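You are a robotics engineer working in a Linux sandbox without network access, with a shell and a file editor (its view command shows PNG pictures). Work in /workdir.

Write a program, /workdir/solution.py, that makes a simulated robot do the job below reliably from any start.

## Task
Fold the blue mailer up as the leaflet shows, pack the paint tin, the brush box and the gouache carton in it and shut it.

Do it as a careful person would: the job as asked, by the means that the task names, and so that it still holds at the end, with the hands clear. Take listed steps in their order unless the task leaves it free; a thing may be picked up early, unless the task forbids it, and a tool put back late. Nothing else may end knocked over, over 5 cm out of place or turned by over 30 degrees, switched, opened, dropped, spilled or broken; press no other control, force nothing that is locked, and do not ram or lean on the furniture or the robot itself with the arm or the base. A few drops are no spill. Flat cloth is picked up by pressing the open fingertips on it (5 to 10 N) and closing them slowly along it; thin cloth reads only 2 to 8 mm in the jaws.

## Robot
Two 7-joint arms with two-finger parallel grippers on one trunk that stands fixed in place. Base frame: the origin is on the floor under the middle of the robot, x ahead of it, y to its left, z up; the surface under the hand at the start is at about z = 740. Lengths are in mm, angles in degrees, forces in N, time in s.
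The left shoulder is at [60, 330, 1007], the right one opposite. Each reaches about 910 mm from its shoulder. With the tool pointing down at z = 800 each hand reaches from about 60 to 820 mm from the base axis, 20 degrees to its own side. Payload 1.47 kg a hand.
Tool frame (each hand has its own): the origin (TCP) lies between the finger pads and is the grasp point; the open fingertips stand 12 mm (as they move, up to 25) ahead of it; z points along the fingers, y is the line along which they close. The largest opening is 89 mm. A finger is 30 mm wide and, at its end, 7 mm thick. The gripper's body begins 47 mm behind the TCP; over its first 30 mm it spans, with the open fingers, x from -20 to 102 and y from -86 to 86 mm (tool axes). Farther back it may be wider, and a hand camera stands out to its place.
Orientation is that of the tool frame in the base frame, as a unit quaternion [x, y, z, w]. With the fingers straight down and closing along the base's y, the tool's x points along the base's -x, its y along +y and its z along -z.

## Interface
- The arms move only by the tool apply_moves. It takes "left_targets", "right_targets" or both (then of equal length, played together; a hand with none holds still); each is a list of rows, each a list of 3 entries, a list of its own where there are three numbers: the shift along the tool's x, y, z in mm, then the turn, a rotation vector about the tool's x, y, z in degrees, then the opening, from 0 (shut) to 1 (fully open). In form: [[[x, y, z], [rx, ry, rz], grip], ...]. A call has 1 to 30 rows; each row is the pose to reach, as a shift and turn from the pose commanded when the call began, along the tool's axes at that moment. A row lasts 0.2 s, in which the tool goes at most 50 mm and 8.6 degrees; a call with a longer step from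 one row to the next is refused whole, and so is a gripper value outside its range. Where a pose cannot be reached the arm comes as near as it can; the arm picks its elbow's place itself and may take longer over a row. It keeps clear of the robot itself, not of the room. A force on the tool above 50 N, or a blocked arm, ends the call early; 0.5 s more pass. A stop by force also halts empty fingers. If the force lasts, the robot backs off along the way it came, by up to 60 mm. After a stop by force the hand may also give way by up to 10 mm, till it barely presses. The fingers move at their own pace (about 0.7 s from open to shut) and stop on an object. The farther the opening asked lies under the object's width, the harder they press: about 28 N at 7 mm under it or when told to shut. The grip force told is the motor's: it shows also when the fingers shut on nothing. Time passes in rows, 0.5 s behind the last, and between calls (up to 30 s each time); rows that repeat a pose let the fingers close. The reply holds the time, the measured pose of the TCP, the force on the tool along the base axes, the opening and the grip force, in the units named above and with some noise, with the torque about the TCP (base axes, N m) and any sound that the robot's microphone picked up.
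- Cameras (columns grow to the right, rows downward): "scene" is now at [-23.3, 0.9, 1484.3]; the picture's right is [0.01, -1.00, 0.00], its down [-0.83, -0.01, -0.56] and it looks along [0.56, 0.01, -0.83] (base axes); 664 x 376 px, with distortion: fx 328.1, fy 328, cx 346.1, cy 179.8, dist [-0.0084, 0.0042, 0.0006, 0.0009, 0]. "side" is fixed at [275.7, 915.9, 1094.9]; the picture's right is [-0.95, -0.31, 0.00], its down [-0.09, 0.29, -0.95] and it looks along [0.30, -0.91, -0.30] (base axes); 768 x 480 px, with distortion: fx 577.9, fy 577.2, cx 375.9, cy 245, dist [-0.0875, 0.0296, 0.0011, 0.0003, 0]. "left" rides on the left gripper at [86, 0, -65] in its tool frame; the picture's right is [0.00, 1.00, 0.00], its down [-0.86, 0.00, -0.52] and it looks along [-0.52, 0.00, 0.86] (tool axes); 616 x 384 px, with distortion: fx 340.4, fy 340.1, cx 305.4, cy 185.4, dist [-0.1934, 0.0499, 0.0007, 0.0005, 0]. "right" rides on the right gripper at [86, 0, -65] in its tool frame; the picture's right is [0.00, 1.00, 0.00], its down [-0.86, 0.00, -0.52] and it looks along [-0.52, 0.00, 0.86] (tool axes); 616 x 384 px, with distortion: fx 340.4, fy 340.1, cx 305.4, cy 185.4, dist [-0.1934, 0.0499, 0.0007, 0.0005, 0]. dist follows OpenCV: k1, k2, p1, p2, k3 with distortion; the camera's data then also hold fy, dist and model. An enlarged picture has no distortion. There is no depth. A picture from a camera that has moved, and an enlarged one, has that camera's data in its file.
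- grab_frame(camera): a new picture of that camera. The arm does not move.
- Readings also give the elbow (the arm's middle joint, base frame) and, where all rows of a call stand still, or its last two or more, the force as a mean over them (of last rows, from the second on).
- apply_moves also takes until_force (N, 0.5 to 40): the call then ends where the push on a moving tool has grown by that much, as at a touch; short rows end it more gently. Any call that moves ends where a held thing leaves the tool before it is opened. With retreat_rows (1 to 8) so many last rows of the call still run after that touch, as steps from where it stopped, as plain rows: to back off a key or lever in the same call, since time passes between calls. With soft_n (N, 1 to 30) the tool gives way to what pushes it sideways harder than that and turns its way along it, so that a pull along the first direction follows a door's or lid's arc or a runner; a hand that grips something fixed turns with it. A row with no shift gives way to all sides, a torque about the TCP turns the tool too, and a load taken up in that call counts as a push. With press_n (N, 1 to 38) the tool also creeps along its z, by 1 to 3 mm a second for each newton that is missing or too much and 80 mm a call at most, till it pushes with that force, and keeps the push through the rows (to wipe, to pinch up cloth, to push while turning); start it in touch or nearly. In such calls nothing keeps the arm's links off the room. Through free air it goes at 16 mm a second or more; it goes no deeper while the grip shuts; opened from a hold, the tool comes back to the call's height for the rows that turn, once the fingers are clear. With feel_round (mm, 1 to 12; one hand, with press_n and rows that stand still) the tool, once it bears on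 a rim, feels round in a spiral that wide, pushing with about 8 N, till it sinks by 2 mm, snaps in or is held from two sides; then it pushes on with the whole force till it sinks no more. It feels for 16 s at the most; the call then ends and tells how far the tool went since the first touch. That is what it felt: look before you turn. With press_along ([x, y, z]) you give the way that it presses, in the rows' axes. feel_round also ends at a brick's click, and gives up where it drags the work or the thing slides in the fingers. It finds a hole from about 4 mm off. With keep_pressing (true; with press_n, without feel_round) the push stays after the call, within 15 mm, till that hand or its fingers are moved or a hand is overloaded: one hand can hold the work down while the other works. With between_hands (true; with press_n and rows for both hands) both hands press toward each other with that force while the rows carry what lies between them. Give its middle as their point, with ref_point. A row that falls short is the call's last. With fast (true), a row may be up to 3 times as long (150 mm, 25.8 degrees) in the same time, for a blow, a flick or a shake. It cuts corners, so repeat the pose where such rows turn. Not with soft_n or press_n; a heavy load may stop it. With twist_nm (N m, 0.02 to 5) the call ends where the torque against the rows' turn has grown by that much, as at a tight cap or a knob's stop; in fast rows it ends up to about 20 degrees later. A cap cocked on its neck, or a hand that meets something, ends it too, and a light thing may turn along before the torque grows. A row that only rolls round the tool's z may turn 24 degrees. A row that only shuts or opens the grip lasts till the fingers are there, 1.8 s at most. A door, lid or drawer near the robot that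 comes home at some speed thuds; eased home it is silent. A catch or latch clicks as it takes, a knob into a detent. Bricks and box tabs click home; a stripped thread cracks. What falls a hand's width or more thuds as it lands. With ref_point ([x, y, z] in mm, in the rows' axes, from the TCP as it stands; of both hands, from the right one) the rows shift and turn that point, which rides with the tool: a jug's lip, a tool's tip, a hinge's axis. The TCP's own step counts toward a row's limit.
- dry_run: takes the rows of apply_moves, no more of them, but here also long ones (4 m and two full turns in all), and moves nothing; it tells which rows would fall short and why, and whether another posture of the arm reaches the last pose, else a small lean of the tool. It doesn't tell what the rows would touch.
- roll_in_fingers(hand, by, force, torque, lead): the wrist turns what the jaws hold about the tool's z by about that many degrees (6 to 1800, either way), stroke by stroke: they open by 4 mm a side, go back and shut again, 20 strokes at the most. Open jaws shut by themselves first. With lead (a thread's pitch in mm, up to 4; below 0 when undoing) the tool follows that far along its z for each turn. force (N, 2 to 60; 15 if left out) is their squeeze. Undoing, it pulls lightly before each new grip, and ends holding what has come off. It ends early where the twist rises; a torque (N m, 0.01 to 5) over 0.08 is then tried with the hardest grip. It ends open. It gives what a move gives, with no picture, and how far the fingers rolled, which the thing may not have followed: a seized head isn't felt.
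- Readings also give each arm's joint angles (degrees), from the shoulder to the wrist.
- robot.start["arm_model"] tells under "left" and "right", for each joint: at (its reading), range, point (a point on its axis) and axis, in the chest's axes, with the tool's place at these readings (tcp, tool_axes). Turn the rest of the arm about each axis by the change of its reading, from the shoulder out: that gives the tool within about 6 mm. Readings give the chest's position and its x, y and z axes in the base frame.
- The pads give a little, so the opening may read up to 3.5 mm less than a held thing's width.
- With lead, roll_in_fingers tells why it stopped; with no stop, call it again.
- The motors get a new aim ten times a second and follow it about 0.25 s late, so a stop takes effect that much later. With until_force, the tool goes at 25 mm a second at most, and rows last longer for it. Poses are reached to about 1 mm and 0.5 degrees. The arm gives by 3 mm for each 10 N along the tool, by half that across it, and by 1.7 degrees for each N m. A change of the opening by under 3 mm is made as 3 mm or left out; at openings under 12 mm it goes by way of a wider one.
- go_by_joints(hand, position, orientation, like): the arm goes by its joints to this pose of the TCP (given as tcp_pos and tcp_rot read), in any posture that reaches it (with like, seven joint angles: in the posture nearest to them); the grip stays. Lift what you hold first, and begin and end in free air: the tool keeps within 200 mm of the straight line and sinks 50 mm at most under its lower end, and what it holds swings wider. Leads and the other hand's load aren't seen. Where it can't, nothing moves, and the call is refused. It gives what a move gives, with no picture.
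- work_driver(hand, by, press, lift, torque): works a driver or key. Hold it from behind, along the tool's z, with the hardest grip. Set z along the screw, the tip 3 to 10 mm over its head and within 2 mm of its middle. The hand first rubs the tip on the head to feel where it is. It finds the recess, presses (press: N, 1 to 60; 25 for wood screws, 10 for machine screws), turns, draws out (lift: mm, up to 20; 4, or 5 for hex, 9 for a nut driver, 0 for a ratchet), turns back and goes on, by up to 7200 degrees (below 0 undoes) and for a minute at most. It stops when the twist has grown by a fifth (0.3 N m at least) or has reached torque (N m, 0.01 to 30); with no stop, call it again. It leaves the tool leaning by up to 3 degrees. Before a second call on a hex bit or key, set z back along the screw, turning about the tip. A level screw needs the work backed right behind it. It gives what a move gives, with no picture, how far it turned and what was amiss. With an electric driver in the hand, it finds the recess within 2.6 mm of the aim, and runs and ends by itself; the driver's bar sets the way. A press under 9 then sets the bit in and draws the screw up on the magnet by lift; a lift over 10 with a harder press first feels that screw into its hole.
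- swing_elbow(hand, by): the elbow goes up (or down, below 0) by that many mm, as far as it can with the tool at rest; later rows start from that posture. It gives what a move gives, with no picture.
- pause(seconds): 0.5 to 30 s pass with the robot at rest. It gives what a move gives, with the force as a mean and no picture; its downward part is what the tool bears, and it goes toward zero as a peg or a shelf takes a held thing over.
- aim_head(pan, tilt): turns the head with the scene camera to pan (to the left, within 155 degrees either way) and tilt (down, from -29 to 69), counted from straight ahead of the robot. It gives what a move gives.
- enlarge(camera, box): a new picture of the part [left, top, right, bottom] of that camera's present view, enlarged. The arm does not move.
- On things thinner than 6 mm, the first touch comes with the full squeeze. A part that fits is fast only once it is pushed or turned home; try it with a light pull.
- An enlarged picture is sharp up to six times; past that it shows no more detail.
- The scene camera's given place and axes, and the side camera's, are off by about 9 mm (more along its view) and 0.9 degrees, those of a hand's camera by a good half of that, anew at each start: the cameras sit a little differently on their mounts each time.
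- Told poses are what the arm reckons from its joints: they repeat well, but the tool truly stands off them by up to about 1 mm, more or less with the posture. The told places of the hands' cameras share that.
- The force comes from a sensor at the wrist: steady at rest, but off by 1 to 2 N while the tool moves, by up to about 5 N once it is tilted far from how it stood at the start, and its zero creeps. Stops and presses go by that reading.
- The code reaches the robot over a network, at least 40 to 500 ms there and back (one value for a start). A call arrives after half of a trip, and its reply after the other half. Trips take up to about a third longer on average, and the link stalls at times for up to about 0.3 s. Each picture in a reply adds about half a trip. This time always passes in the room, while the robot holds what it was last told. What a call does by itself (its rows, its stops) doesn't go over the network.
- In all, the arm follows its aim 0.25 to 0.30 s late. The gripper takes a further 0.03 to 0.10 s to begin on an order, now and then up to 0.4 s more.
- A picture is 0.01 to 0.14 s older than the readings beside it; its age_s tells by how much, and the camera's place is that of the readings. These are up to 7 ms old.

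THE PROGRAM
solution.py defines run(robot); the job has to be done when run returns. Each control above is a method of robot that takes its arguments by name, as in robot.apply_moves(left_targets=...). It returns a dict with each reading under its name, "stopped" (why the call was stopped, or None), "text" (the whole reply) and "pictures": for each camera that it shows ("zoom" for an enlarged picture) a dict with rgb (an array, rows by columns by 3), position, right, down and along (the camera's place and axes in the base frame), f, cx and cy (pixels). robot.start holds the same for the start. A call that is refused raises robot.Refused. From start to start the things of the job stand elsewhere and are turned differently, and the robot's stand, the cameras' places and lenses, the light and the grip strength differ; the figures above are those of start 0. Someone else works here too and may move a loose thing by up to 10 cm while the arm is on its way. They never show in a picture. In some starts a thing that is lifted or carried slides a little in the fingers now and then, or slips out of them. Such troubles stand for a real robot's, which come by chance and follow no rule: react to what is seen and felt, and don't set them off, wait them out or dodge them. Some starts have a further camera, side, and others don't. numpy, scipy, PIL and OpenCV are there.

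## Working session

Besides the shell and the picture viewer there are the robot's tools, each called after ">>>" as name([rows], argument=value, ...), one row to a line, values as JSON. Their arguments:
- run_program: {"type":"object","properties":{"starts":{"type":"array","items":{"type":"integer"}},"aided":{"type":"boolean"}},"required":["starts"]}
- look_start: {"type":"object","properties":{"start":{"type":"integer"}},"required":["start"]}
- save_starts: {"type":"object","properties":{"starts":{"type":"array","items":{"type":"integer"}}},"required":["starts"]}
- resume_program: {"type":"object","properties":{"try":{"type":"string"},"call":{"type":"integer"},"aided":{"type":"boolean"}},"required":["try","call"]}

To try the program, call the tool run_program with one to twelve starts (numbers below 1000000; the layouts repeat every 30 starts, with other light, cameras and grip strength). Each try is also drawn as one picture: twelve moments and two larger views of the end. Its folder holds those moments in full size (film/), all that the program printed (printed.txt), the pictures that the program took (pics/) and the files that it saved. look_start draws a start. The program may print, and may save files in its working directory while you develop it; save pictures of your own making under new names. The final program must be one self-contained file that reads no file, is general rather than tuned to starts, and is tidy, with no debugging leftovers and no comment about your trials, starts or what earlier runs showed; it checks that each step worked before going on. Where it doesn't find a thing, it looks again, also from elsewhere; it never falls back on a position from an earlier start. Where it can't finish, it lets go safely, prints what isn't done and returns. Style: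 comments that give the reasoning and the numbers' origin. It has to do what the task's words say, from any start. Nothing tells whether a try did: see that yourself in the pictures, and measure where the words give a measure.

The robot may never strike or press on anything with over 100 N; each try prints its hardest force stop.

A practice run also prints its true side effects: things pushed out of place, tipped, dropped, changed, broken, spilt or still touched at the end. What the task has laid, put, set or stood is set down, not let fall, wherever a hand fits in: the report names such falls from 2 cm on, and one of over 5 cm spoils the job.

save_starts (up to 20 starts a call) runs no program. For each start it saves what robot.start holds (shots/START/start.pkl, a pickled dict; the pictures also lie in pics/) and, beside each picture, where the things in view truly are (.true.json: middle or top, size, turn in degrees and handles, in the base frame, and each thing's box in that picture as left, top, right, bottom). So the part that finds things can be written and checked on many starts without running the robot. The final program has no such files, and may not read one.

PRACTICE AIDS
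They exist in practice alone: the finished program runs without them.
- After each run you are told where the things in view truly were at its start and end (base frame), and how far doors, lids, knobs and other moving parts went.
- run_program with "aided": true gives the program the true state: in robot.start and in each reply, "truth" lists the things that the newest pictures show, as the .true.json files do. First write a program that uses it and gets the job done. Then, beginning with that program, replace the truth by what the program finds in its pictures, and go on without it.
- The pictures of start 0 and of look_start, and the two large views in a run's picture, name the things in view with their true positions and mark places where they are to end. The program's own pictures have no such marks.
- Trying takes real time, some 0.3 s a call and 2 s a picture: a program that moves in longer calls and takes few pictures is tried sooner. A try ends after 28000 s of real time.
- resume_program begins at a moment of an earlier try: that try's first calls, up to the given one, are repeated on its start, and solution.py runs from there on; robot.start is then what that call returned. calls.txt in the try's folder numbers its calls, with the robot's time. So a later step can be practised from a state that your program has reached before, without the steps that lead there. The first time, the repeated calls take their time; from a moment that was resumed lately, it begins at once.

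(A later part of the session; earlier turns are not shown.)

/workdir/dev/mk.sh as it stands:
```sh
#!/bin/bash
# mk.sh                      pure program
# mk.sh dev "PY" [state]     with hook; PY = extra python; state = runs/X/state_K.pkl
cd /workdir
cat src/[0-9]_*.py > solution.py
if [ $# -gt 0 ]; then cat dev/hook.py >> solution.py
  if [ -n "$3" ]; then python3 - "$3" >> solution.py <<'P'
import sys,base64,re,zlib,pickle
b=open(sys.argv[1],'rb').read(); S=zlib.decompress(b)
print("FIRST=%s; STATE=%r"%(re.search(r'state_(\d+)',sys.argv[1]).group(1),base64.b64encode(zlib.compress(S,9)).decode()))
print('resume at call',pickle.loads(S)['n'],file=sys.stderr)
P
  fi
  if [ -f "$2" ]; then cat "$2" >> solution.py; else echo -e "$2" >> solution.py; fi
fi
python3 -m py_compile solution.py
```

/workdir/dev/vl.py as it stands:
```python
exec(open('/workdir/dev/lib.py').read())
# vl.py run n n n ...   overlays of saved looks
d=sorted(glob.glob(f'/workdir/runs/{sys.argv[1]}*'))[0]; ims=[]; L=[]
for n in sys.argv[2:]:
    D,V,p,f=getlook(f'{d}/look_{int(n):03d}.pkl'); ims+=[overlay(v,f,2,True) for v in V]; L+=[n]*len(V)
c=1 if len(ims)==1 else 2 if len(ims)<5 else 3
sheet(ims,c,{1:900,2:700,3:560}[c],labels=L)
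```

```bash
cd /workdir; export OMP_NUM_THREADS=1; grep -v "^   fit" runs/098_start79/log.txt | cut -c1-160; grep -E "fit (20[0-9]|21[0-3]) " runs/098_start79/log.txt | cut -c1-170; python3 dev/vl.py 098_start79 110 202 212 245
```

```text
== 0 finding the mailer n=17 t=30 
== 1 olding up the front wall n=55 t=110 
== 2 folding up the back wall n=83 t=186 
== 3 folding in the left ears n=100 t=251 
== 4 olding in the right ears n=127 t=324 
   STOP 144 stopped in row 3 (right hand): the held thing left the tool; the commanded pose is now the measured one
   STOP 146 stopped in row 3 (right hand): the held thing left the tool; the commanded pose is now the measured one
   STOP 148 stopped in row 3 (right hand): the held thing left the tool; the commanded pose is now the measured one
   NOTE 148 heard: click, click
   STOP 149 stopped in row 10 (right hand): the held thing left the tool; the commanded pose is now the measured one
   STOP 150 stopped in row 7 (right hand): the held thing left the tool; the commanded pose is now the measured one
   STOP 151 stopped in row 10 (right hand): the held thing left the tool; the commanded pose is now the measured one
   STOP 152 stopped in row 10 (right hand): the held thing left the tool; the commanded pose is now the measured one
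== 5 king the right side wall n=160 t=404 
   at call 162 BW=88 FW=90 LBE=79 LFE=81 RBE=90 RFE=90 RIW=91 ROW=90 RWT=88 lid=-15
Trouble in locking the left side wall: the mailer has been moved.
   STOP 193 stopped in row 3 (left hand): the force on the tool passed its limit at 50 N (the readings are from after the stop); the commanded
   at call 193 BW=88 FW=90 LBE=90 LFE=90 LIW=110 LOW=90 LWT=69 RBE=90 RFE=90 RIW=91 ROW=90 RWT=88 lid=-16
Trouble in locking the left side wall: stopped in row 3 (left hand): the force on the tool passed its limit at 50 N (the readings are from after the stop); the 
   NOTE 224 heard: click, click
== 6 cking the left side wall n=231 t=562 
== 7 opening the lid wide n=245 t=597 
== 8 measuring the tray n=258 t=622 
   STOP 271 stopped in row 19 (right hand): the held thing left the tool; the commanded pose is now the measured one
   at call 271 BW=89 FW=90 LBE=90 LFE=90 LIW=91 LOW=90 LWT=88 RBE=90 RFE=90 RIW=92 ROW=90 RWT=88 lid=-58
Trouble in packing the paint tin: the right hand lost what it held.
== 9 packing the paint tin n=297 t=684 
== 10 packing the brush box n=319 t=719 
== 11 cking the gouache carton n=341 t=753 
== 12 folding the tuck flap n=354 t=789 
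== 13 folding the lid's wings n=398 t=905 
   STOP 413 stopped in row 6 (right hand): the held thing left the tool; the commanded pose is now the measured one
== 14 shutting the lid n=420 t=967 
The mailer is folded, packed and shut.
BW=91 FW=89 LBE=90 LFE=90 LIW=92 LLW=90 LOW=90 LWT=88 RBE=90 RFE=90 RIW=92 RLW=89 ROW=90 RWT=87 TF=88 lid=91
   fit 202 s0.59 c624 (456,234,-104) e(1,3,0) LFE=80/90 LBE=80/90 LW=6/-1 LOW=-1/90 LWT=1/69 LIW=1/110
   fit 202 s0.58 c623 (456,234,-104) e(1,3,0) LFE=80/90 LBE=80/90 LW=6/-1 LOW=-0/90 LWT=1/69 LIW=1/110
   fit 204 s0.46 c624 (457,238,-104) e(2,7,0) LFE=80/90 LBE=79/90 LOW=-0/90 LWT=1/69 LIW=1/110
   fit 204 s0.61 c624 (456,235,-104) e(1,4,0) LFE=80/90 LBE=80/90 LW=6/-1 LOW=-0/90 LWT=1/69 LIW=1/110
   fit 205 s0.68 c710 (456,234,-103) e(1,3,1) back=85/88 lid=-14/-16 flap=-4/0 LFE=69/90 LBE=73/90 LW=5/-1 LOW=-37/90 LWT=-23/69 LIW=1/110 RW=2/0?
   fit 205 s0.66 c709 (456,234,-103) e(1,3,1) back=85/88 lid=-14/-16 flap=-4/0 LFE=69/90 LBE=73/90 LW=4/-1 LOW=-43/90 LWT=-23/69 LIW=1/110 RW=2/0?
   fit 208 s0.73 c113 (456,234,-104) e(1,3,0) LFE=69/90 LWT=-23/69
   fit 208 s0.74 c113 (456,234,-104) e(1,3,0) LFE=69/90 LWT=-23/69
   fit 212 s0.57 c106 (460,230,-105) e(1,4,0) LFE=69/87 LIW=1/64
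   fit 212 s0.58 c106 (460,230,-105) e(1,4,0) LFE=69/87 LIW=1/64
   fit 213 s0.90 c146 (460,230,-105) e(1,4,0) LFE=69/87 LBE=73/90? LOW=50/90? LWT=48/69? LIW=67/64
   fit 213 s0.90 c146 (460,230,-105) e(1,4,0) LFE=69/87 LBE=73/90? LOW=50/90? LWT=48/69? LIW=67/64
```

View /workdir/view/m.png

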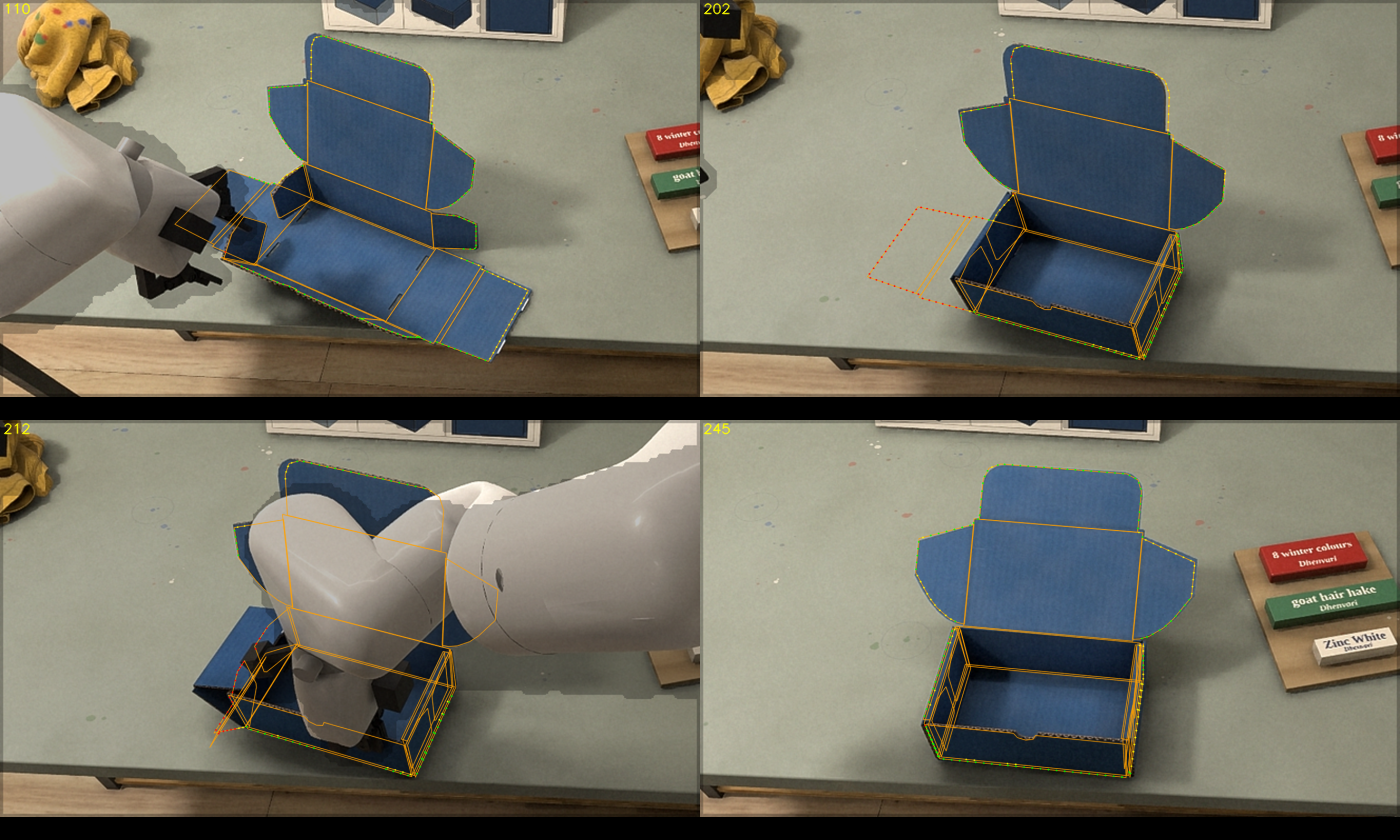

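```bash
cd /workdir; cp -r src dev/src_1530; dev/mk.sh dev "VERB=0"
```

```text
(no output)
```

>>> run_program(starts=[92,93,94,95,96,97,98,99,100,101,102,104], aided=true)

```text
start 92: the program ran to its end; ended at 754 s after 356 calls; force stops 0; side effects: none; picture: runs/106_start92/film.png
truly, at the start (base frame, mm): blue mailer middle [402.0, 117.0, 741.0], turned -103.0 degrees; paint tin middle [336.0, -410.0, 757.0], turned 132.0 degrees; blue mailer inside top [406.0, 116.0, 743.0], turned -103.0 degrees; brush box middle [394.0, -358.0, 757.0], turned 132.0 degrees; gouache carton middle [445.0, -313.0, 757.0], turned 132.0 degrees; goods board middle [389.0, -363.0, 744.0], turned 132.0 degrees; blue mailer right outer wall middle [372.0, -18.0, 741.0], turned to 0.0 degrees (shut 90.0, open 0.0); blue mailer right wall top middle [364.0, -55.0, 741.0], turned to 0.0 degrees (shut 90.0, open 0.0); blue mailer right back ear middle [466.0, -28.0, 741.0], turned to 0.0 degrees (shut 90.0, open 0.0); blue mailer right front ear middle [282.0, 13.0, 741.0], turned to -0.0 degrees (shut 90.0, open 0.0); blue mailer back wall middle [496.0, 96.0, 741.0], turned to -0.0 degrees (shut 90.0, open 0.0); blue mailer front wall middle [308.0, 138.0, 741.0], turned to 0.0 degrees (shut 90.0, open 0.0); blue mailer right inner wall middle [355.0, -91.0, 741.0], turned to 0.0 degrees (shut 90.0, open 0.0); blue mailer right lid wing middle [562.0, -40.0, 741.0], turned to 0.0 degrees (shut 90.0, open 0.0); blue mailer lid middle [588.0, 75.0, 741.0], turned to -0.0 degrees (shut 90.0, open 0.0); blue mailer left outer wall middle [432.0, 252.0, 741.0], turned to 0.0 degrees (shut 90.0, open 0.0)
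truly, at the end (base frame, mm): blue mailer middle [458.0, 139.0, 741.0], turned -93.0 degrees; paint tin middle [458.0, 140.0, 751.0], turned 87.0 degrees; blue mailer inside top [462.0, 139.0, 743.0], turned -93.0 degrees; brush box middle [459.0, 142.0, 767.0], turned 86.0 degrees; gouache carton middle [458.0, 141.0, 783.0], turned 86.0 degrees; goods board middle [389.0, -363.0, 744.0], turned 132.0 degrees; blue mailer left wall top middle [464.0, 239.0, 811.0], turned to 90.3 degrees (shut 90.0, open 0.0); blue mailer left front ear middle [430.0, 241.0, 775.0], turned to 89.5 degrees (shut 90.0, open 0.0); blue mailer left outer wall middle [464.0, 243.0, 776.0], turned to 89.6 degrees (shut 90.0, open 0.0); blue mailer left lid wing middle [464.0, 231.0, 782.0], turned to 89.2 degrees (shut 90.0, open 0.0); blue mailer left inner wall middle [464.0, 235.0, 776.0], turned to 89.1 degrees (shut 90.0, open 0.0); blue mailer left back ear middle [497.0, 237.0, 774.0], turned to 89.6 degrees (shut 90.0, open 0.0); blue mailer lid middle [458.0, 139.0, 808.0], turned to 91.1 degrees (shut 90.0, open 0.0); yellow painting smock middle [689.0, 682.0, 772.0], its own corners (two of the hem, then the upper outer ends) [[684.0, 761.0, 741.0], [693.0, 689.0, 741.0], [591.0, 633.0, 741.0], [766.0, 737.0, 741.0]], the middle of its top edge [667.0, 599.0, 745.0], 20% lying open; blue mailer right wall top middle [452.0, 39.0, 811.0], turned to 88.1 degrees (shut 90.0, open 0.0); blue mailer front wall middle [396.0, 143.0, 776.0], turned to 89.3 degrees (shut 90.0, open 0.0)
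truly, parts that move: blue mailer right outer wall turns from 90 (shut) to 0 (open) degrees: 0 at the start, 0 to 90.3 on the way, 89.6 at the end; blue mailer right wall top turns from 90 (shut) to 0 (open) degrees: 0 at the start, 0 to 88.9 on the way, 88.1 at the end; blue mailer right back ear turns from 90 (shut) to 0 (open) degrees: 0 at the start, -30.2 to 141 on the way, 89.5 at the end; blue mailer right front ear turns from 90 (shut) to 0 (open) degrees: -0 at the start, -0.1 to 140.6 on the way, 89.5 at the end; blue mailer back wall turns from 90 (shut) to 0 (open) degrees: -0 at the start, -0 to 93.1 on the way, 91.1 at the end; blue mailer front wall turns from 90 (shut) to 0 (open) degrees: 0 at the start, 0 to 105.6 on the way, 89.3 at the end; blue mailer right inner wall turns from 90 (shut) to 0 (open) degrees: 0 at the start, 0 to 110.1 on the way, 91.3 at the end; blue mailer right lid wing turns from 90 (shut) to 0 (open) degrees: 0 at the start, 0 to 172 on the way, 89.2 at the end
   WALL 2 -62
The mailer is folded, packed and shut.
BW=91 FW=89 LBE=90 LFE=90 LIW=89 LLW=89 LOW=90 LWT=90 RBE=90 RFE=90 RIW=91 RLW=89 ROW=90 RWT=88 TF=88 lid=91

start 93: the program ran to its end; ended at 807 s after 371 calls; force stops 0; side effects: none; picture: runs/106_start93/film.png
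truly, at the start (base frame, mm): blue mailer middle [581.0, 255.0, 741.0], turned -71.0 degrees; paint tin middle [638.0, -282.0, 757.0], turned 142.0 degrees; blue mailer inside top [585.0, 256.0, 743.0], turned -71.0 degrees; brush box middle [686.0, -221.0, 757.0], turned 142.0 degrees; gouache carton middle [727.0, -168.0, 757.0], turned 142.0 degrees; blue mailer front wall middle [491.0, 224.0, 741.0], turned to 0.0 degrees (shut 90.0, open 0.0); blue mailer right front ear middle [533.0, 103.0, 741.0], turned to -0.0 degrees (shut 90.0, open 0.0); blue mailer right outer wall middle [626.0, 124.0, 741.0], turned to 0.0 degrees (shut 90.0, open 0.0); blue mailer right wall top middle [638.0, 88.0, 741.0], turned to 0.0 degrees (shut 90.0, open 0.0); blue mailer back wall middle [672.0, 286.0, 741.0], turned to -0.0 degrees (shut 90.0, open 0.0); blue mailer left front ear middle [451.0, 345.0, 741.0], turned to -0.0 degrees (shut 90.0, open 0.0); blue mailer right back ear middle [712.0, 165.0, 741.0], turned to 0.0 degrees (shut 90.0, open 0.0); blue mailer right inner wall middle [650.0, 53.0, 741.0], turned to 0.0 degrees (shut 90.0, open 0.0); blue mailer left outer wall middle [537.0, 385.0, 741.0], turned to 0.0 degrees (shut 90.0, open 0.0); blue mailer left wall top middle [525.0, 421.0, 741.0], turned to 0.0 degrees (shut 90.0, open 0.0); blue mailer left back ear middle [630.0, 406.0, 741.0], turned to 0.0 degrees (shut 90.0, open 0.0)
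truly, at the end (base frame, mm): blue mailer middle [454.0, 140.0, 741.0], turned -94.0 degrees; paint tin middle [452.0, 139.0, 751.0], turned 86.0 degrees; blue mailer inside top [458.0, 140.0, 743.0], turned -94.0 degrees; brush box middle [453.0, 142.0, 767.0], turned 86.0 degrees; gouache carton middle [452.0, 142.0, 783.0], turned 86.0 degrees; blue mailer left wall top middle [461.0, 240.0, 810.0], turned to 93.0 degrees (shut 90.0, open 0.0); blue mailer left front ear middle [427.0, 242.0, 775.0], turned to 89.5 degrees (shut 90.0, open 0.0); blue mailer left outer wall middle [461.0, 243.0, 776.0], turned to 89.6 degrees (shut 90.0, open 0.0); blue mailer left lid wing middle [461.0, 232.0, 782.0], turned to 89.2 degrees (shut 90.0, open 0.0); blue mailer left inner wall middle [461.0, 236.0, 776.0], turned to 86.4 degrees (shut 90.0, open 0.0); blue mailer left back ear middle [494.0, 238.0, 774.0], turned to 89.6 degrees (shut 90.0, open 0.0); goods board middle [681.0, -227.0, 744.0], turned 142.0 degrees; blue mailer lid middle [454.0, 140.0, 808.0], turned to 91.1 degrees (shut 90.0, open 0.0); blue mailer right wall top middle [447.0, 40.0, 811.0], turned to 86.8 degrees (shut 90.0, open 0.0); blue mailer front wall middle [392.0, 144.0, 776.0], turned to 89.3 degrees (shut 90.0, open 0.0); blue mailer tuck flap middle [395.0, 144.0, 775.0], turned to 88.5 degrees (shut 90.0, open 0.0)
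truly, parts that move: blue mailer front wall turns from 90 (shut) to 0 (open) degrees: 0 at the start, 0 to 104.3 on the way, 89.3 at the end; blue mailer right front ear turns from 90 (shut) to 0 (open) degrees: -0 at the start, -0.3 to 138 on the way, 89.5 at the end; blue mailer right outer wall turns from 90 (shut) to 0 (open) degrees: 0 at the start, 0 to 90.4 on the way, 89.6 at the end; blue mailer right wall top turns from 90 (shut) to 0 (open) degrees: 0 at the start, 0 to 90.7 on the way, 86.8 at the end; blue mailer back wall turns from 90 (shut) to 0 (open) degrees: -0 at the start, -0 to 93.1 on the way, 91.1 at the end; blue mailer left front ear turns from 90 (shut) to 0 (open) degrees: -0 at the start, -0 to 139.8 on the way, 89.5 at the end; blue mailer right back ear turns from 90 (shut) to 0 (open) degrees: 0 at the start, -5.8 to 139.8 on the way, 89.6 at the end; blue mailer right inner wall turns from 90 (shut) to 0 (open) degrees: 0 at the start, 0 to 120.4 on the way, 92.6 at the end
   WALL 2 -17
   at call 165 BW=88 FW=89 LBE=81 LFE=81 RBE=90 RFE=90 RIW=91 ROW=90 RWT=88 lid=-9
Trouble in locking the left side wall: the mailer has been moved.
The mailer is folded, packed and shut.
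BW=91 FW=89 LBE=90 LFE=90 LIW=86 LLW=89 LOW=90 LWT=93 RBE=90 RFE=90 RIW=93 RLW=89 ROW=90 RWT=87 TF=88 lid=91

start 94: the program ran to its end; ended at 779 s after 369 calls; force stops 0; side effects: none; picture: runs/106_start94/film.png
truly, at the start (base frame, mm): blue mailer middle [595.0, 258.0, 741.0], turned -88.0 degrees; paint tin middle [517.0, -137.0, 757.0], turned 2.0 degrees; blue mailer inside top [599.0, 258.0, 743.0], turned -88.0 degrees; brush box middle [520.0, -215.0, 757.0], turned 2.0 degrees; gouache carton middle [523.0, -282.0, 757.0], turned 2.0 degrees; goods board middle [520.0, -207.0, 744.0], turned 2.0 degrees; blue mailer front wall middle [499.0, 255.0, 741.0], turned to 0.0 degrees (shut 90.0, open 0.0); blue mailer right front ear middle [505.0, 127.0, 741.0], turned to -0.0 degrees (shut 90.0, open 0.0); blue mailer left front ear middle [496.0, 382.0, 741.0], turned to -0.0 degrees (shut 90.0, open 0.0); blue mailer right inner wall middle [602.0, 45.0, 741.0], turned to 0.0 degrees (shut 90.0, open 0.0); blue mailer right outer wall middle [600.0, 120.0, 741.0], turned to 0.0 degrees (shut 90.0, open 0.0); blue mailer right wall top middle [601.0, 82.0, 741.0], turned to 0.0 degrees (shut 90.0, open 0.0); blue mailer left outer wall middle [591.0, 396.0, 741.0], turned to 0.0 degrees (shut 90.0, open 0.0); blue mailer left wall top middle [590.0, 434.0, 741.0], turned to 0.0 degrees (shut 90.0, open 0.0); blue mailer back wall middle [691.0, 261.0, 741.0], turned to -0.0 degrees (shut 90.0, open 0.0); blue mailer right back ear middle [694.0, 133.0, 741.0], turned to 0.0 degrees (shut 90.0, open 0.0)
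truly, at the end (base frame, mm): blue mailer middle [455.0, 140.0, 741.0], turned -94.0 degrees; paint tin middle [453.0, 139.0, 751.0], turned 86.0 degrees; blue mailer inside top [459.0, 139.0, 743.0], turned -94.0 degrees; brush box middle [454.0, 142.0, 767.0], turned 85.0 degrees; gouache carton middle [453.0, 140.0, 783.0], turned 85.0 degrees; goods board middle [520.0, -207.0, 744.0], turned 2.0 degrees; blue mailer left wall top middle [462.0, 240.0, 810.0], turned to 92.3 degrees (shut 90.0, open 0.0); blue mailer left front ear middle [428.0, 242.0, 775.0], turned to 89.5 degrees (shut 90.0, open 0.0); blue mailer left outer wall middle [462.0, 243.0, 776.0], turned to 89.6 degrees (shut 90.0, open 0.0); blue mailer left lid wing middle [462.0, 232.0, 782.0], turned to 89.2 degrees (shut 90.0, open 0.0); blue mailer left inner wall middle [462.0, 236.0, 776.0], turned to 87.1 degrees (shut 90.0, open 0.0); blue mailer left back ear middle [495.0, 237.0, 774.0], turned to 89.6 degrees (shut 90.0, open 0.0); blue mailer lid middle [455.0, 140.0, 808.0], turned to 91.1 degrees (shut 90.0, open 0.0); blue mailer right wall top middle [448.0, 40.0, 811.0], turned to 88.6 degrees (shut 90.0, open 0.0); blue mailer front wall middle [393.0, 144.0, 776.0], turned to 89.3 degrees (shut 90.0, open 0.0); blue mailer tuck flap middle [396.0, 144.0, 775.0], turned to 88.5 degrees (shut 90.0, open 0.0)
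truly, parts that move: blue mailer front wall turns from 90 (shut) to 0 (open) degrees: 0 at the start, 0 to 106.2 on the way, 89.3 at the end; blue mailer right front ear turns from 90 (shut) to 0 (open) degrees: -0 at the start, -0.2 to 135.5 on the way, 89.5 at the end; blue mailer left front ear turns from 90 (shut) to 0 (open) degrees: -0 at the start, -0 to 137.4 on the way, 89.5 at the end; blue mailer right inner wall turns from 90 (shut) to 0 (open) degrees: 0 at the start, 0 to 119.7 on the way, 90.8 at the end; blue mailer right outer wall turns from 90 (shut) to 0 (open) degrees: 0 at the start, 0 to 90.4 on the way, 89.6 at the end; blue mailer right wall top turns from 90 (shut) to 0 (open) degrees: 0 at the start, 0 to 89.7 on the way, 88.6 at the end; blue mailer left outer wall turns from 90 (shut) to 0 (open) degrees: 0 at the start, -0.1 to 90 on the way, 89.6 at the end; blue mailer left wall top turns from 90 (shut) to 0 (open) degrees: 0 at the start, 0 to 98.1 on the way, 92.3 at the end
The mailer is folded, packed and shut.
BW=91 FW=89 LBE=90 LFE=90 LIW=87 LLW=89 LOW=90 LWT=92 RBE=90 RFE=90 RIW=91 RLW=89 ROW=90 RWT=89 TF=88 lid=91

start 95: the program ran to its end; ended at 828 s after 373 calls; force stops 0; side effects: none; picture: runs/106_start95/film.png
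truly, at the start (base frame, mm): blue mailer middle [579.0, 260.0, 741.0], turned -72.0 degrees; paint tin middle [557.0, -137.0, 757.0], turned 12.0 degrees; blue mailer inside top [583.0, 261.0, 743.0], turned -72.0 degrees; brush box middle [572.0, -214.0, 757.0], turned 12.0 degrees; gouache carton middle [586.0, -279.0, 757.0], turned 12.0 degrees; goods board middle [571.0, -206.0, 744.0], turned 12.0 degrees; blue mailer front wall middle [488.0, 230.0, 741.0], turned to 0.0 degrees (shut 90.0, open 0.0); blue mailer right front ear middle [529.0, 109.0, 741.0], turned to -0.0 degrees (shut 90.0, open 0.0); blue mailer left front ear middle [449.0, 351.0, 741.0], turned to -0.0 degrees (shut 90.0, open 0.0); blue mailer right outer wall middle [622.0, 129.0, 741.0], turned to 0.0 degrees (shut 90.0, open 0.0); blue mailer right wall top middle [634.0, 93.0, 741.0], turned to 0.0 degrees (shut 90.0, open 0.0); blue mailer left outer wall middle [536.0, 391.0, 741.0], turned to 0.0 degrees (shut 90.0, open 0.0); blue mailer right inner wall middle [646.0, 58.0, 741.0], turned to 0.0 degrees (shut 90.0, open 0.0); blue mailer left wall top middle [524.0, 427.0, 741.0], turned to 0.0 degrees (shut 90.0, open 0.0); blue mailer back wall middle [670.0, 290.0, 741.0], turned to -0.0 degrees (shut 90.0, open 0.0); blue mailer right back ear middle [709.0, 168.0, 741.0], turned to 0.0 degrees (shut 90.0, open 0.0)
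truly, at the end (base frame, mm): blue mailer middle [457.0, 139.0, 741.0], turned -95.0 degrees; paint tin middle [457.0, 138.0, 751.0], turned 85.0 degrees; blue mailer inside top [461.0, 138.0, 743.0], turned -95.0 degrees; brush box middle [457.0, 140.0, 767.0], turned 85.0 degrees; gouache carton middle [457.0, 139.0, 783.0], turned 84.0 degrees; blue mailer left wall top middle [466.0, 238.0, 810.0], turned to 92.3 degrees (shut 90.0, open 0.0); blue mailer left front ear middle [432.0, 241.0, 775.0], turned to 89.5 degrees (shut 90.0, open 0.0); goods board middle [571.0, -206.0, 744.0], turned 12.0 degrees; blue mailer left outer wall middle [466.0, 242.0, 776.0], turned to 89.6 degrees (shut 90.0, open 0.0); blue mailer left lid wing middle [466.0, 230.0, 782.0], turned to 89.7 degrees (shut 90.0, open 0.0); blue mailer left inner wall middle [466.0, 235.0, 776.0], turned to 87.1 degrees (shut 90.0, open 0.0); blue mailer left back ear middle [499.0, 235.0, 774.0], turned to 89.6 degrees (shut 90.0, open 0.0); blue mailer lid middle [457.0, 139.0, 808.0], turned to 91.1 degrees (shut 90.0, open 0.0); blue mailer right wall top middle [448.0, 39.0, 811.0], turned to 88.6 degrees (shut 90.0, open 0.0); blue mailer front wall middle [395.0, 144.0, 776.0], turned to 89.3 degrees (shut 90.0, open 0.0); blue mailer tuck flap middle [398.0, 144.0, 775.0], turned to 88.5 degrees (shut 90.0, open 0.0)
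truly, parts that move: blue mailer front wall turns from 90 (shut) to 0 (open) degrees: 0 at the start, 0 to 106.3 on the way, 89.3 at the end; blue mailer right front ear turns from 90 (shut) to 0 (open) degrees: -0 at the start, -0 to 135.8 on the way, 89.5 at the end; blue mailer left front ear turns from 90 (shut) to 0 (open) degrees: -0 at the start, -0 to 135.2 on the way, 89.5 at the end; blue mailer right outer wall turns from 90 (shut) to 0 (open) degrees: 0 at the start, 0 to 90.4 on the way, 89.6 at the end; blue mailer right wall top turns from 90 (shut) to 0 (open) degrees: 0 at the start, 0 to 89.4 on the way, 88.6 at the end; blue mailer left outer wall turns from 90 (shut) to 0 (open) degrees: 0 at the start, -0.1 to 89.9 on the way, 89.6 at the end; blue mailer right inner wall turns from 90 (shut) to 0 (open) degrees: 0 at the start, 0 to 113.4 on the way, 90.8 at the end; blue mailer left wall top turns from 90 (shut) to 0 (open) degrees: 0 at the start, -0.1 to 98.1 on the way, 92.3 at the end
The mailer is folded, packed and shut.
BW=91 FW=89 LBE=90 LFE=90 LIW=87 LLW=90 LOW=90 LWT=92 RBE=90 RFE=90 RIW=91 RLW=89 ROW=90 RWT=89 TF=88 lid=91

start 96: the program ran to its end; ended at 794 s after 367 calls; force stops 0; side effects: none; picture: runs/106_start96/film.png
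truly, at the start (base frame, mm): blue mailer middle [481.0, 225.0, 741.0], turned -81.0 degrees; paint tin middle [537.0, -127.0, 757.0], turned -58.0 degrees; blue mailer inside top [485.0, 226.0, 743.0], turned -81.0 degrees; brush box middle [471.0, -168.0, 757.0], turned -58.0 degrees; gouache carton middle [414.0, -204.0, 757.0], turned -58.0 degrees; goods board middle [477.0, -164.0, 744.0], turned -58.0 degrees; blue mailer front wall middle [386.0, 210.0, 741.0], turned to 0.0 degrees (shut 90.0, open 0.0); blue mailer right inner wall middle [513.0, 14.0, 741.0], turned to 0.0 degrees (shut 90.0, open 0.0); blue mailer right front ear middle [407.0, 85.0, 741.0], turned to -0.0 degrees (shut 90.0, open 0.0); blue mailer right outer wall middle [502.0, 89.0, 741.0], turned to 0.0 degrees (shut 90.0, open 0.0); blue mailer right wall top middle [508.0, 51.0, 741.0], turned to 0.0 degrees (shut 90.0, open 0.0); blue mailer back wall middle [576.0, 240.0, 741.0], turned to -0.0 degrees (shut 90.0, open 0.0); blue mailer left front ear middle [368.0, 337.0, 741.0], turned to -0.0 degrees (shut 90.0, open 0.0); blue mailer right back ear middle [594.0, 113.0, 741.0], turned to 0.0 degrees (shut 90.0, open 0.0); blue mailer left outer wall middle [460.0, 361.0, 741.0], turned to 0.0 degrees (shut 90.0, open 0.0); blue mailer left wall top middle [454.0, 399.0, 741.0], turned to 0.0 degrees (shut 90.0, open 0.0)
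truly, at the end (base frame, mm): blue mailer middle [456.0, 140.0, 741.0], turned -94.0 degrees; paint tin middle [457.0, 139.0, 751.0], turned -94.0 degrees; blue mailer inside top [460.0, 140.0, 743.0], turned -94.0 degrees; brush box middle [458.0, 143.0, 767.0], turned -94.0 degrees; gouache carton middle [458.0, 142.0, 783.0], turned -94.0 degrees; blue mailer left wall top middle [464.0, 240.0, 810.0], turned to 90.7 degrees (shut 90.0, open 0.0); goods board middle [477.0, -164.0, 744.0], turned -58.0 degrees; blue mailer left front ear middle [429.0, 242.0, 775.0], turned to 89.5 degrees (shut 90.0, open 0.0); blue mailer left outer wall middle [464.0, 243.0, 776.0], turned to 89.6 degrees (shut 90.0, open 0.0); blue mailer left lid wing middle [464.0, 231.0, 782.0], turned to 90.6 degrees (shut 90.0, open 0.0); blue mailer left inner wall middle [463.0, 236.0, 776.0], turned to 88.7 degrees (shut 90.0, open 0.0); blue mailer left back ear middle [497.0, 237.0, 774.0], turned to 89.6 degrees (shut 90.0, open 0.0); blue mailer lid middle [456.0, 140.0, 808.0], turned to 91.1 degrees (shut 90.0, open 0.0); blue mailer right wall top middle [449.0, 40.0, 811.0], turned to 87.9 degrees (shut 90.0, open 0.0); blue mailer front wall middle [394.0, 144.0, 776.0], turned to 89.3 degrees (shut 90.0, open 0.0); blue mailer tuck flap middle [397.0, 144.0, 775.0], turned to 88.5 degrees (shut 90.0, open 0.0)
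truly, parts that move: blue mailer front wall turns from 90 (shut) to 0 (open) degrees: 0 at the start, 0 to 105.9 on the way, 89.3 at the end; blue mailer right inner wall turns from 90 (shut) to 0 (open) degrees: 0 at the start, 0 to 110.2 on the way, 91.5 at the end; blue mailer right front ear turns from 90 (shut) to 0 (open) degrees: -0 at the start, -0 to 138.8 on the way, 89.5 at the end; blue mailer right outer wall turns from 90 (shut) to 0 (open) degrees: 0 at the start, 0 to 90.3 on the way, 89.6 at the end; blue mailer right wall top turns from 90 (shut) to 0 (open) degrees: 0 at the start, 0 to 89 on the way, 87.9 at the end; blue mailer back wall turns from 90 (shut) to 0 (open) degrees: -0 at the start, -0 to 91.6 on the way, 91.1 at the end; blue mailer left front ear turns from 90 (shut) to 0 (open) degrees: -0 at the start, -0.1 to 135.6 on the way, 89.5 at the end; blue mailer right back ear turns from 90 (shut) to 0 (open) degrees: 0 at the start, -35.3 to 141.3 on the way, 89.5 at the end
   WALL 2 -16
The mailer is folded, packed and shut.
BW=91 FW=89 LBE=90 LFE=90 LIW=89 LLW=91 LOW=90 LWT=91 RBE=90 RFE=90 RIW=92 RLW=89 ROW=90 RWT=88 TF=88 lid=91

start 97: the program ran to its end; ended at 792 s after 389 calls; force stops 0; side effects: none; picture: runs/106_start97/film.png
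truly, at the start (base frame, mm): blue mailer middle [516.0, 285.0, 741.0], turned -71.0 degrees; paint tin middle [470.0, -146.0, 757.0], turned 8.0 degrees; blue mailer inside top [520.0, 286.0, 743.0], turned -71.0 degrees; brush box middle [481.0, -223.0, 757.0], turned 8.0 degrees; gouache carton middle [490.0, -289.0, 757.0], turned 8.0 degrees; goods board middle [480.0, -215.0, 744.0], turned 8.0 degrees; blue mailer front wall middle [425.0, 253.0, 741.0], turned to 0.0 degrees (shut 90.0, open 0.0); blue mailer right front ear middle [469.0, 133.0, 741.0], turned to -0.0 degrees (shut 90.0, open 0.0); blue mailer left front ear middle [384.0, 374.0, 741.0], turned to -0.0 degrees (shut 90.0, open 0.0); blue mailer right outer wall middle [561.0, 155.0, 741.0], turned to 0.0 degrees (shut 90.0, open 0.0); blue mailer right wall top middle [574.0, 119.0, 741.0], turned to 0.0 degrees (shut 90.0, open 0.0); blue mailer left outer wall middle [470.0, 415.0, 741.0], turned to 0.0 degrees (shut 90.0, open 0.0); blue mailer right inner wall middle [586.0, 84.0, 741.0], turned to 0.0 degrees (shut 90.0, open 0.0); blue mailer back wall middle [607.0, 317.0, 741.0], turned to -0.0 degrees (shut 90.0, open 0.0); blue mailer right back ear middle [647.0, 196.0, 741.0], turned to 0.0 degrees (shut 90.0, open 0.0); blue mailer left wall top middle [458.0, 451.0, 741.0], turned to 0.0 degrees (shut 90.0, open 0.0)
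truly, at the end (base frame, mm): blue mailer middle [456.0, 139.0, 741.0], turned -93.0 degrees; paint tin middle [455.0, 137.0, 751.0], turned 88.0 degrees; blue mailer inside top [460.0, 139.0, 743.0], turned -93.0 degrees; brush box middle [456.0, 141.0, 767.0], turned 88.0 degrees; gouache carton middle [456.0, 139.0, 783.0], turned 88.0 degrees; goods board middle [480.0, -215.0, 744.0], turned 8.0 degrees; blue mailer left wall top middle [460.0, 239.0, 810.0], turned to 91.0 degrees (shut 90.0, open 0.0); blue mailer left front ear middle [426.0, 241.0, 775.0], turned to 89.5 degrees (shut 90.0, open 0.0); blue mailer left outer wall middle [461.0, 242.0, 776.0], turned to 89.6 degrees (shut 90.0, open 0.0); blue mailer left lid wing middle [461.0, 231.0, 782.0], turned to 89.2 degrees (shut 90.0, open 0.0); blue mailer left inner wall middle [460.0, 235.0, 776.0], turned to 88.4 degrees (shut 90.0, open 0.0); blue mailer left back ear middle [494.0, 237.0, 774.0], turned to 89.6 degrees (shut 90.0, open 0.0); blue mailer lid middle [456.0, 139.0, 808.0], turned to 91.1 degrees (shut 90.0, open 0.0); blue mailer right wall top middle [451.0, 39.0, 811.0], turned to 88.3 degrees (shut 90.0, open 0.0); blue mailer front wall middle [394.0, 142.0, 776.0], turned to 89.3 degrees (shut 90.0, open 0.0); blue mailer tuck flap middle [397.0, 142.0, 775.0], turned to 88.5 degrees (shut 90.0, open 0.0)
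truly, parts that move: blue mailer front wall turns from 90 (shut) to 0 (open) degrees: 0 at the start, 0 to 104.4 on the way, 89.3 at the end; blue mailer right front ear turns from 90 (shut) to 0 (open) degrees: -0 at the start, -0.1 to 138 on the way, 89.5 at the end; blue mailer left front ear turns from 90 (shut) to 0 (open) degrees: -0 at the start, -0 to 132 on the way, 89.5 at the end; blue mailer right outer wall turns from 90 (shut) to 0 (open) degrees: 0 at the start, 0 to 90.4 on the way, 89.6 at the end; blue mailer right wall top turns from 90 (shut) to 0 (open) degrees: 0 at the start, 0 to 90.2 on the way, 88.3 at the end; blue mailer left outer wall turns from 90 (shut) to 0 (open) degrees: 0 at the start, -0.2 to 89.9 on the way, 89.6 at the end; blue mailer right inner wall turns from 90 (shut) to 0 (open) degrees: 0 at the start, 0 to 121.1 on the way, 91.1 at the end; blue mailer back wall turns from 90 (shut) to 0 (open) degrees: -0 at the start, -0 to 91.1 on the way, 91.1 at the end
   WALL 2 -16
The mailer is folded, packed and shut.
BW=91 FW=89 LBE=90 LFE=90 LIW=88 LLW=89 LOW=90 LWT=91 RBE=90 RFE=90 RIW=91 RLW=89 ROW=90 RWT=88 TF=88 lid=91

start 98: the program ran to its end; ended at 815 s after 364 calls; force stops 0; side effects: none; picture: runs/106_start98/film.png
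truly, at the start (base frame, mm): blue mailer middle [535.0, 232.0, 741.0], turned -113.0 degrees; paint tin middle [696.0, -209.0, 757.0], turned -39.0 degrees; blue mailer inside top [539.0, 231.0, 743.0], turned -113.0 degrees; brush box middle [647.0, -270.0, 757.0], turned -39.0 degrees; gouache carton middle [605.0, -322.0, 757.0], turned -39.0 degrees; blue mailer right front ear middle [399.0, 151.0, 741.0], turned to -0.0 degrees (shut 90.0, open 0.0); blue mailer front wall middle [447.0, 269.0, 741.0], turned to 0.0 degrees (shut 90.0, open 0.0); blue mailer right outer wall middle [482.0, 105.0, 741.0], turned to 0.0 degrees (shut 90.0, open 0.0); blue mailer right wall top middle [468.0, 70.0, 741.0], turned to 0.0 degrees (shut 90.0, open 0.0); blue mailer right inner wall middle [453.0, 36.0, 741.0], turned to 0.0 degrees (shut 90.0, open 0.0); blue mailer right back ear middle [574.0, 78.0, 741.0], turned to 0.0 degrees (shut 90.0, open 0.0); blue mailer back wall middle [624.0, 195.0, 741.0], turned to -0.0 degrees (shut 90.0, open 0.0); blue mailer left front ear middle [497.0, 387.0, 741.0], turned to -0.0 degrees (shut 90.0, open 0.0); blue mailer left outer wall middle [588.0, 360.0, 741.0], turned to 0.0 degrees (shut 90.0, open 0.0); blue mailer left back ear middle [672.0, 314.0, 741.0], turned to 0.0 degrees (shut 90.0, open 0.0); blue mailer left wall top middle [603.0, 395.0, 741.0], turned to 0.0 degrees (shut 90.0, open 0.0)
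truly, at the end (base frame, mm): blue mailer middle [457.0, 138.0, 741.0], turned -93.0 degrees; paint tin middle [456.0, 138.0, 751.0], turned -93.0 degrees; blue mailer inside top [461.0, 138.0, 743.0], turned -93.0 degrees; brush box middle [457.0, 141.0, 767.0], turned -93.0 degrees; gouache carton middle [456.0, 139.0, 783.0], turned -93.0 degrees; blue mailer left wall top middle [462.0, 238.0, 810.0], turned to 92.1 degrees (shut 90.0, open 0.0); blue mailer left front ear middle [428.0, 240.0, 775.0], turned to 89.5 degrees (shut 90.0, open 0.0); blue mailer left outer wall middle [463.0, 242.0, 776.0], turned to 89.6 degrees (shut 90.0, open 0.0); blue mailer left lid wing middle [463.0, 230.0, 782.0], turned to 89.3 degrees (shut 90.0, open 0.0); blue mailer left inner wall middle [462.0, 234.0, 776.0], turned to 87.3 degrees (shut 90.0, open 0.0); blue mailer left back ear middle [495.0, 236.0, 774.0], turned to 89.6 degrees (shut 90.0, open 0.0); goods board middle [652.0, -264.0, 744.0], turned -39.0 degrees; blue mailer lid middle [457.0, 138.0, 808.0], turned to 91.1 degrees (shut 90.0, open 0.0); blue mailer right wall top middle [451.0, 38.0, 811.0], turned to 88.0 degrees (shut 90.0, open 0.0); blue mailer front wall middle [395.0, 142.0, 776.0], turned to 89.3 degrees (shut 90.0, open 0.0); blue mailer tuck flap middle [398.0, 142.0, 775.0], turned to 88.5 degrees (shut 90.0, open 0.0)
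truly, parts that move: blue mailer right front ear turns from 90 (shut) to 0 (open) degrees: -0 at the start, -0 to 135.6 on the way, 89.5 at the end; blue mailer front wall turns from 90 (shut) to 0 (open) degrees: 0 at the start, 0 to 104.5 on the way, 89.3 at the end; blue mailer right outer wall turns from 90 (shut) to 0 (open) degrees: 0 at the start, -1 to 90.3 on the way, 89.6 at the end; blue mailer right wall top turns from 90 (shut) to 0 (open) degrees: 0 at the start, 0 to 89 on the way, 88 at the end; blue mailer right inner wall turns from 90 (shut) to 0 (open) degrees: 0 at the start, 0 to 111.5 on the way, 91.4 at the end; blue mailer right back ear turns from 90 (shut) to 0 (open) degrees: 0 at the start, -16.4 to 141.3 on the way, 89.6 at the end; blue mailer back wall turns from 90 (shut) to 0 (open) degrees: -0 at the start, -0 to 91.4 on the way, 91.1 at the end; blue mailer left front ear turns from 90 (shut) to 0 (open) degrees: -0 at the start, -0 to 135.5 on the way, 89.5 at the end
   WALL 2 -62
   at call 156 BW=88 FW=89 LBE=83 LFE=79 RBE=90 RFE=90 RIW=90 ROW=90 RWT=89 lid=-12
Trouble in locking the left side wall: the mailer has been moved.
The mailer is folded, packed and shut.
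BW=91 FW=89 LBE=90 LFE=90 LIW=87 LLW=89 LOW=90 LWT=92 RBE=90 RFE=90 RIW=91 RLW=89 ROW=90 RWT=88 TF=88 lid=91

start 99: the program ran to its end; ended at 933 s after 404 calls; force stops 0; side effects: none; picture: runs/106_start99/film.png
truly, at the start (base frame, mm): blue mailer middle [527.0, 219.0, 741.0], turned -64.0 degrees; paint tin middle [665.0, -163.0, 757.0], turned -29.0 degrees; blue mailer inside top [530.0, 221.0, 743.0], turned -64.0 degrees; brush box middle [627.0, -231.0, 757.0], turned -29.0 degrees; gouache carton middle [594.0, -289.0, 757.0], turned -29.0 degrees; goods board middle [631.0, -224.0, 744.0], turned -29.0 degrees; blue mailer front wall middle [441.0, 177.0, 741.0], turned to 0.0 degrees (shut 90.0, open 0.0); blue mailer right front ear middle [499.0, 63.0, 741.0], turned to -0.0 degrees (shut 90.0, open 0.0); blue mailer left front ear middle [385.0, 291.0, 741.0], turned to -0.0 degrees (shut 90.0, open 0.0); blue mailer right outer wall middle [588.0, 96.0, 741.0], turned to 0.0 degrees (shut 90.0, open 0.0); blue mailer left outer wall middle [465.0, 343.0, 741.0], turned to 0.0 degrees (shut 90.0, open 0.0); blue mailer right wall top middle [605.0, 62.0, 741.0], turned to 0.0 degrees (shut 90.0, open 0.0); blue mailer back wall middle [613.0, 262.0, 741.0], turned to -0.0 degrees (shut 90.0, open 0.0); blue mailer left wall top middle [448.0, 377.0, 741.0], turned to 0.0 degrees (shut 90.0, open 0.0); blue mailer right inner wall middle [621.0, 28.0, 741.0], turned to 0.0 degrees (shut 90.0, open 0.0); blue mailer right back ear middle [668.0, 147.0, 741.0], turned to 0.0 degrees (shut 90.0, open 0.0)
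truly, at the end (base frame, mm): blue mailer middle [455.0, 142.0, 741.0], turned -94.0 degrees; paint tin middle [457.0, 143.0, 751.0], turned -94.0 degrees; blue mailer inside top [459.0, 142.0, 743.0], turned -94.0 degrees; brush box middle [457.0, 143.0, 767.0], turned -93.0 degrees; gouache carton middle [457.0, 142.0, 783.0], turned -93.0 degrees; blue mailer left wall top middle [462.0, 242.0, 810.0], turned to 91.9 degrees (shut 90.0, open 0.0); blue mailer left front ear middle [428.0, 244.0, 775.0], turned to 89.5 degrees (shut 90.0, open 0.0); blue mailer left outer wall middle [462.0, 245.0, 776.0], turned to 89.6 degrees (shut 90.0, open 0.0); blue mailer left lid wing middle [462.0, 233.0, 782.0], turned to 90.6 degrees (shut 90.0, open 0.0); blue mailer left inner wall middle [462.0, 238.0, 776.0], turned to 87.5 degrees (shut 90.0, open 0.0); blue mailer left back ear middle [495.0, 240.0, 774.0], turned to 89.6 degrees (shut 90.0, open 0.0); goods board middle [631.0, -224.0, 744.0], turned -29.0 degrees; blue mailer lid middle [456.0, 142.0, 808.0], turned to 91.1 degrees (shut 90.0, open 0.0); blue mailer front wall middle [394.0, 146.0, 776.0], turned to 89.3 degrees (shut 90.0, open 0.0); blue mailer tuck flap middle [397.0, 146.0, 775.0], turned to 88.5 degrees (shut 90.0, open 0.0); blue mailer right wall top middle [449.0, 42.0, 811.0], turned to 87.9 degrees (shut 90.0, open 0.0)
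truly, parts that move: blue mailer front wall turns from 90 (shut) to 0 (open) degrees: 0 at the start, 0 to 105.9 on the way, 89.3 at the end; blue mailer right front ear turns from 90 (shut) to 0 (open) degrees: -0 at the start, -0 to 138.6 on the way, 89.5 at the end; blue mailer left front ear turns from 90 (shut) to 0 (open) degrees: -0 at the start, -0 to 135.1 on the way, 89.5 at the end; blue mailer right outer wall turns from 90 (shut) to 0 (open) degrees: 0 at the start, 0 to 90.4 on the way, 89.6 at the end; blue mailer left outer wall turns from 90 (shut) to 0 (open) degrees: 0 at the start, -0.1 to 90 on the way, 89.6 at the end; blue mailer right wall top turns from 90 (shut) to 0 (open) degrees: 0 at the start, 0 to 89.1 on the way, 87.9 at the end; blue mailer back wall turns from 90 (shut) to 0 (open) degrees: -0 at the start, -0.1 to 91.1 on the way, 91.1 at the end; blue mailer left wall top turns from 90 (shut) to 0 (open) degrees: 0 at the start, 0 to 98.1 on the way, 91.9 at the end
   NOTE 253 heard: thud
   at call 253 BW=89 FW=90 LBE=90 LFE=90 LIW=87 LLW=-2 LOW=90 LWT=92 RBE=90 RFE=90 RIW=91 ROW=90 RWT=88 lid=-56
Trouble in packing the paint tin: the right hand lost what it held.
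The mailer is folded, packed and shut.
BW=91 FW=89 LBE=90 LFE=90 LIW=88 LLW=91 LOW=90 LWT=92 RBE=90 RFE=90 RIW=92 RLW=89 ROW=90 RWT=88 TF=88 lid=91

start 100: the program ran to its end; ended at 783 s after 360 calls; force stops 0; side effects: none; picture: runs/106_start100/film.png
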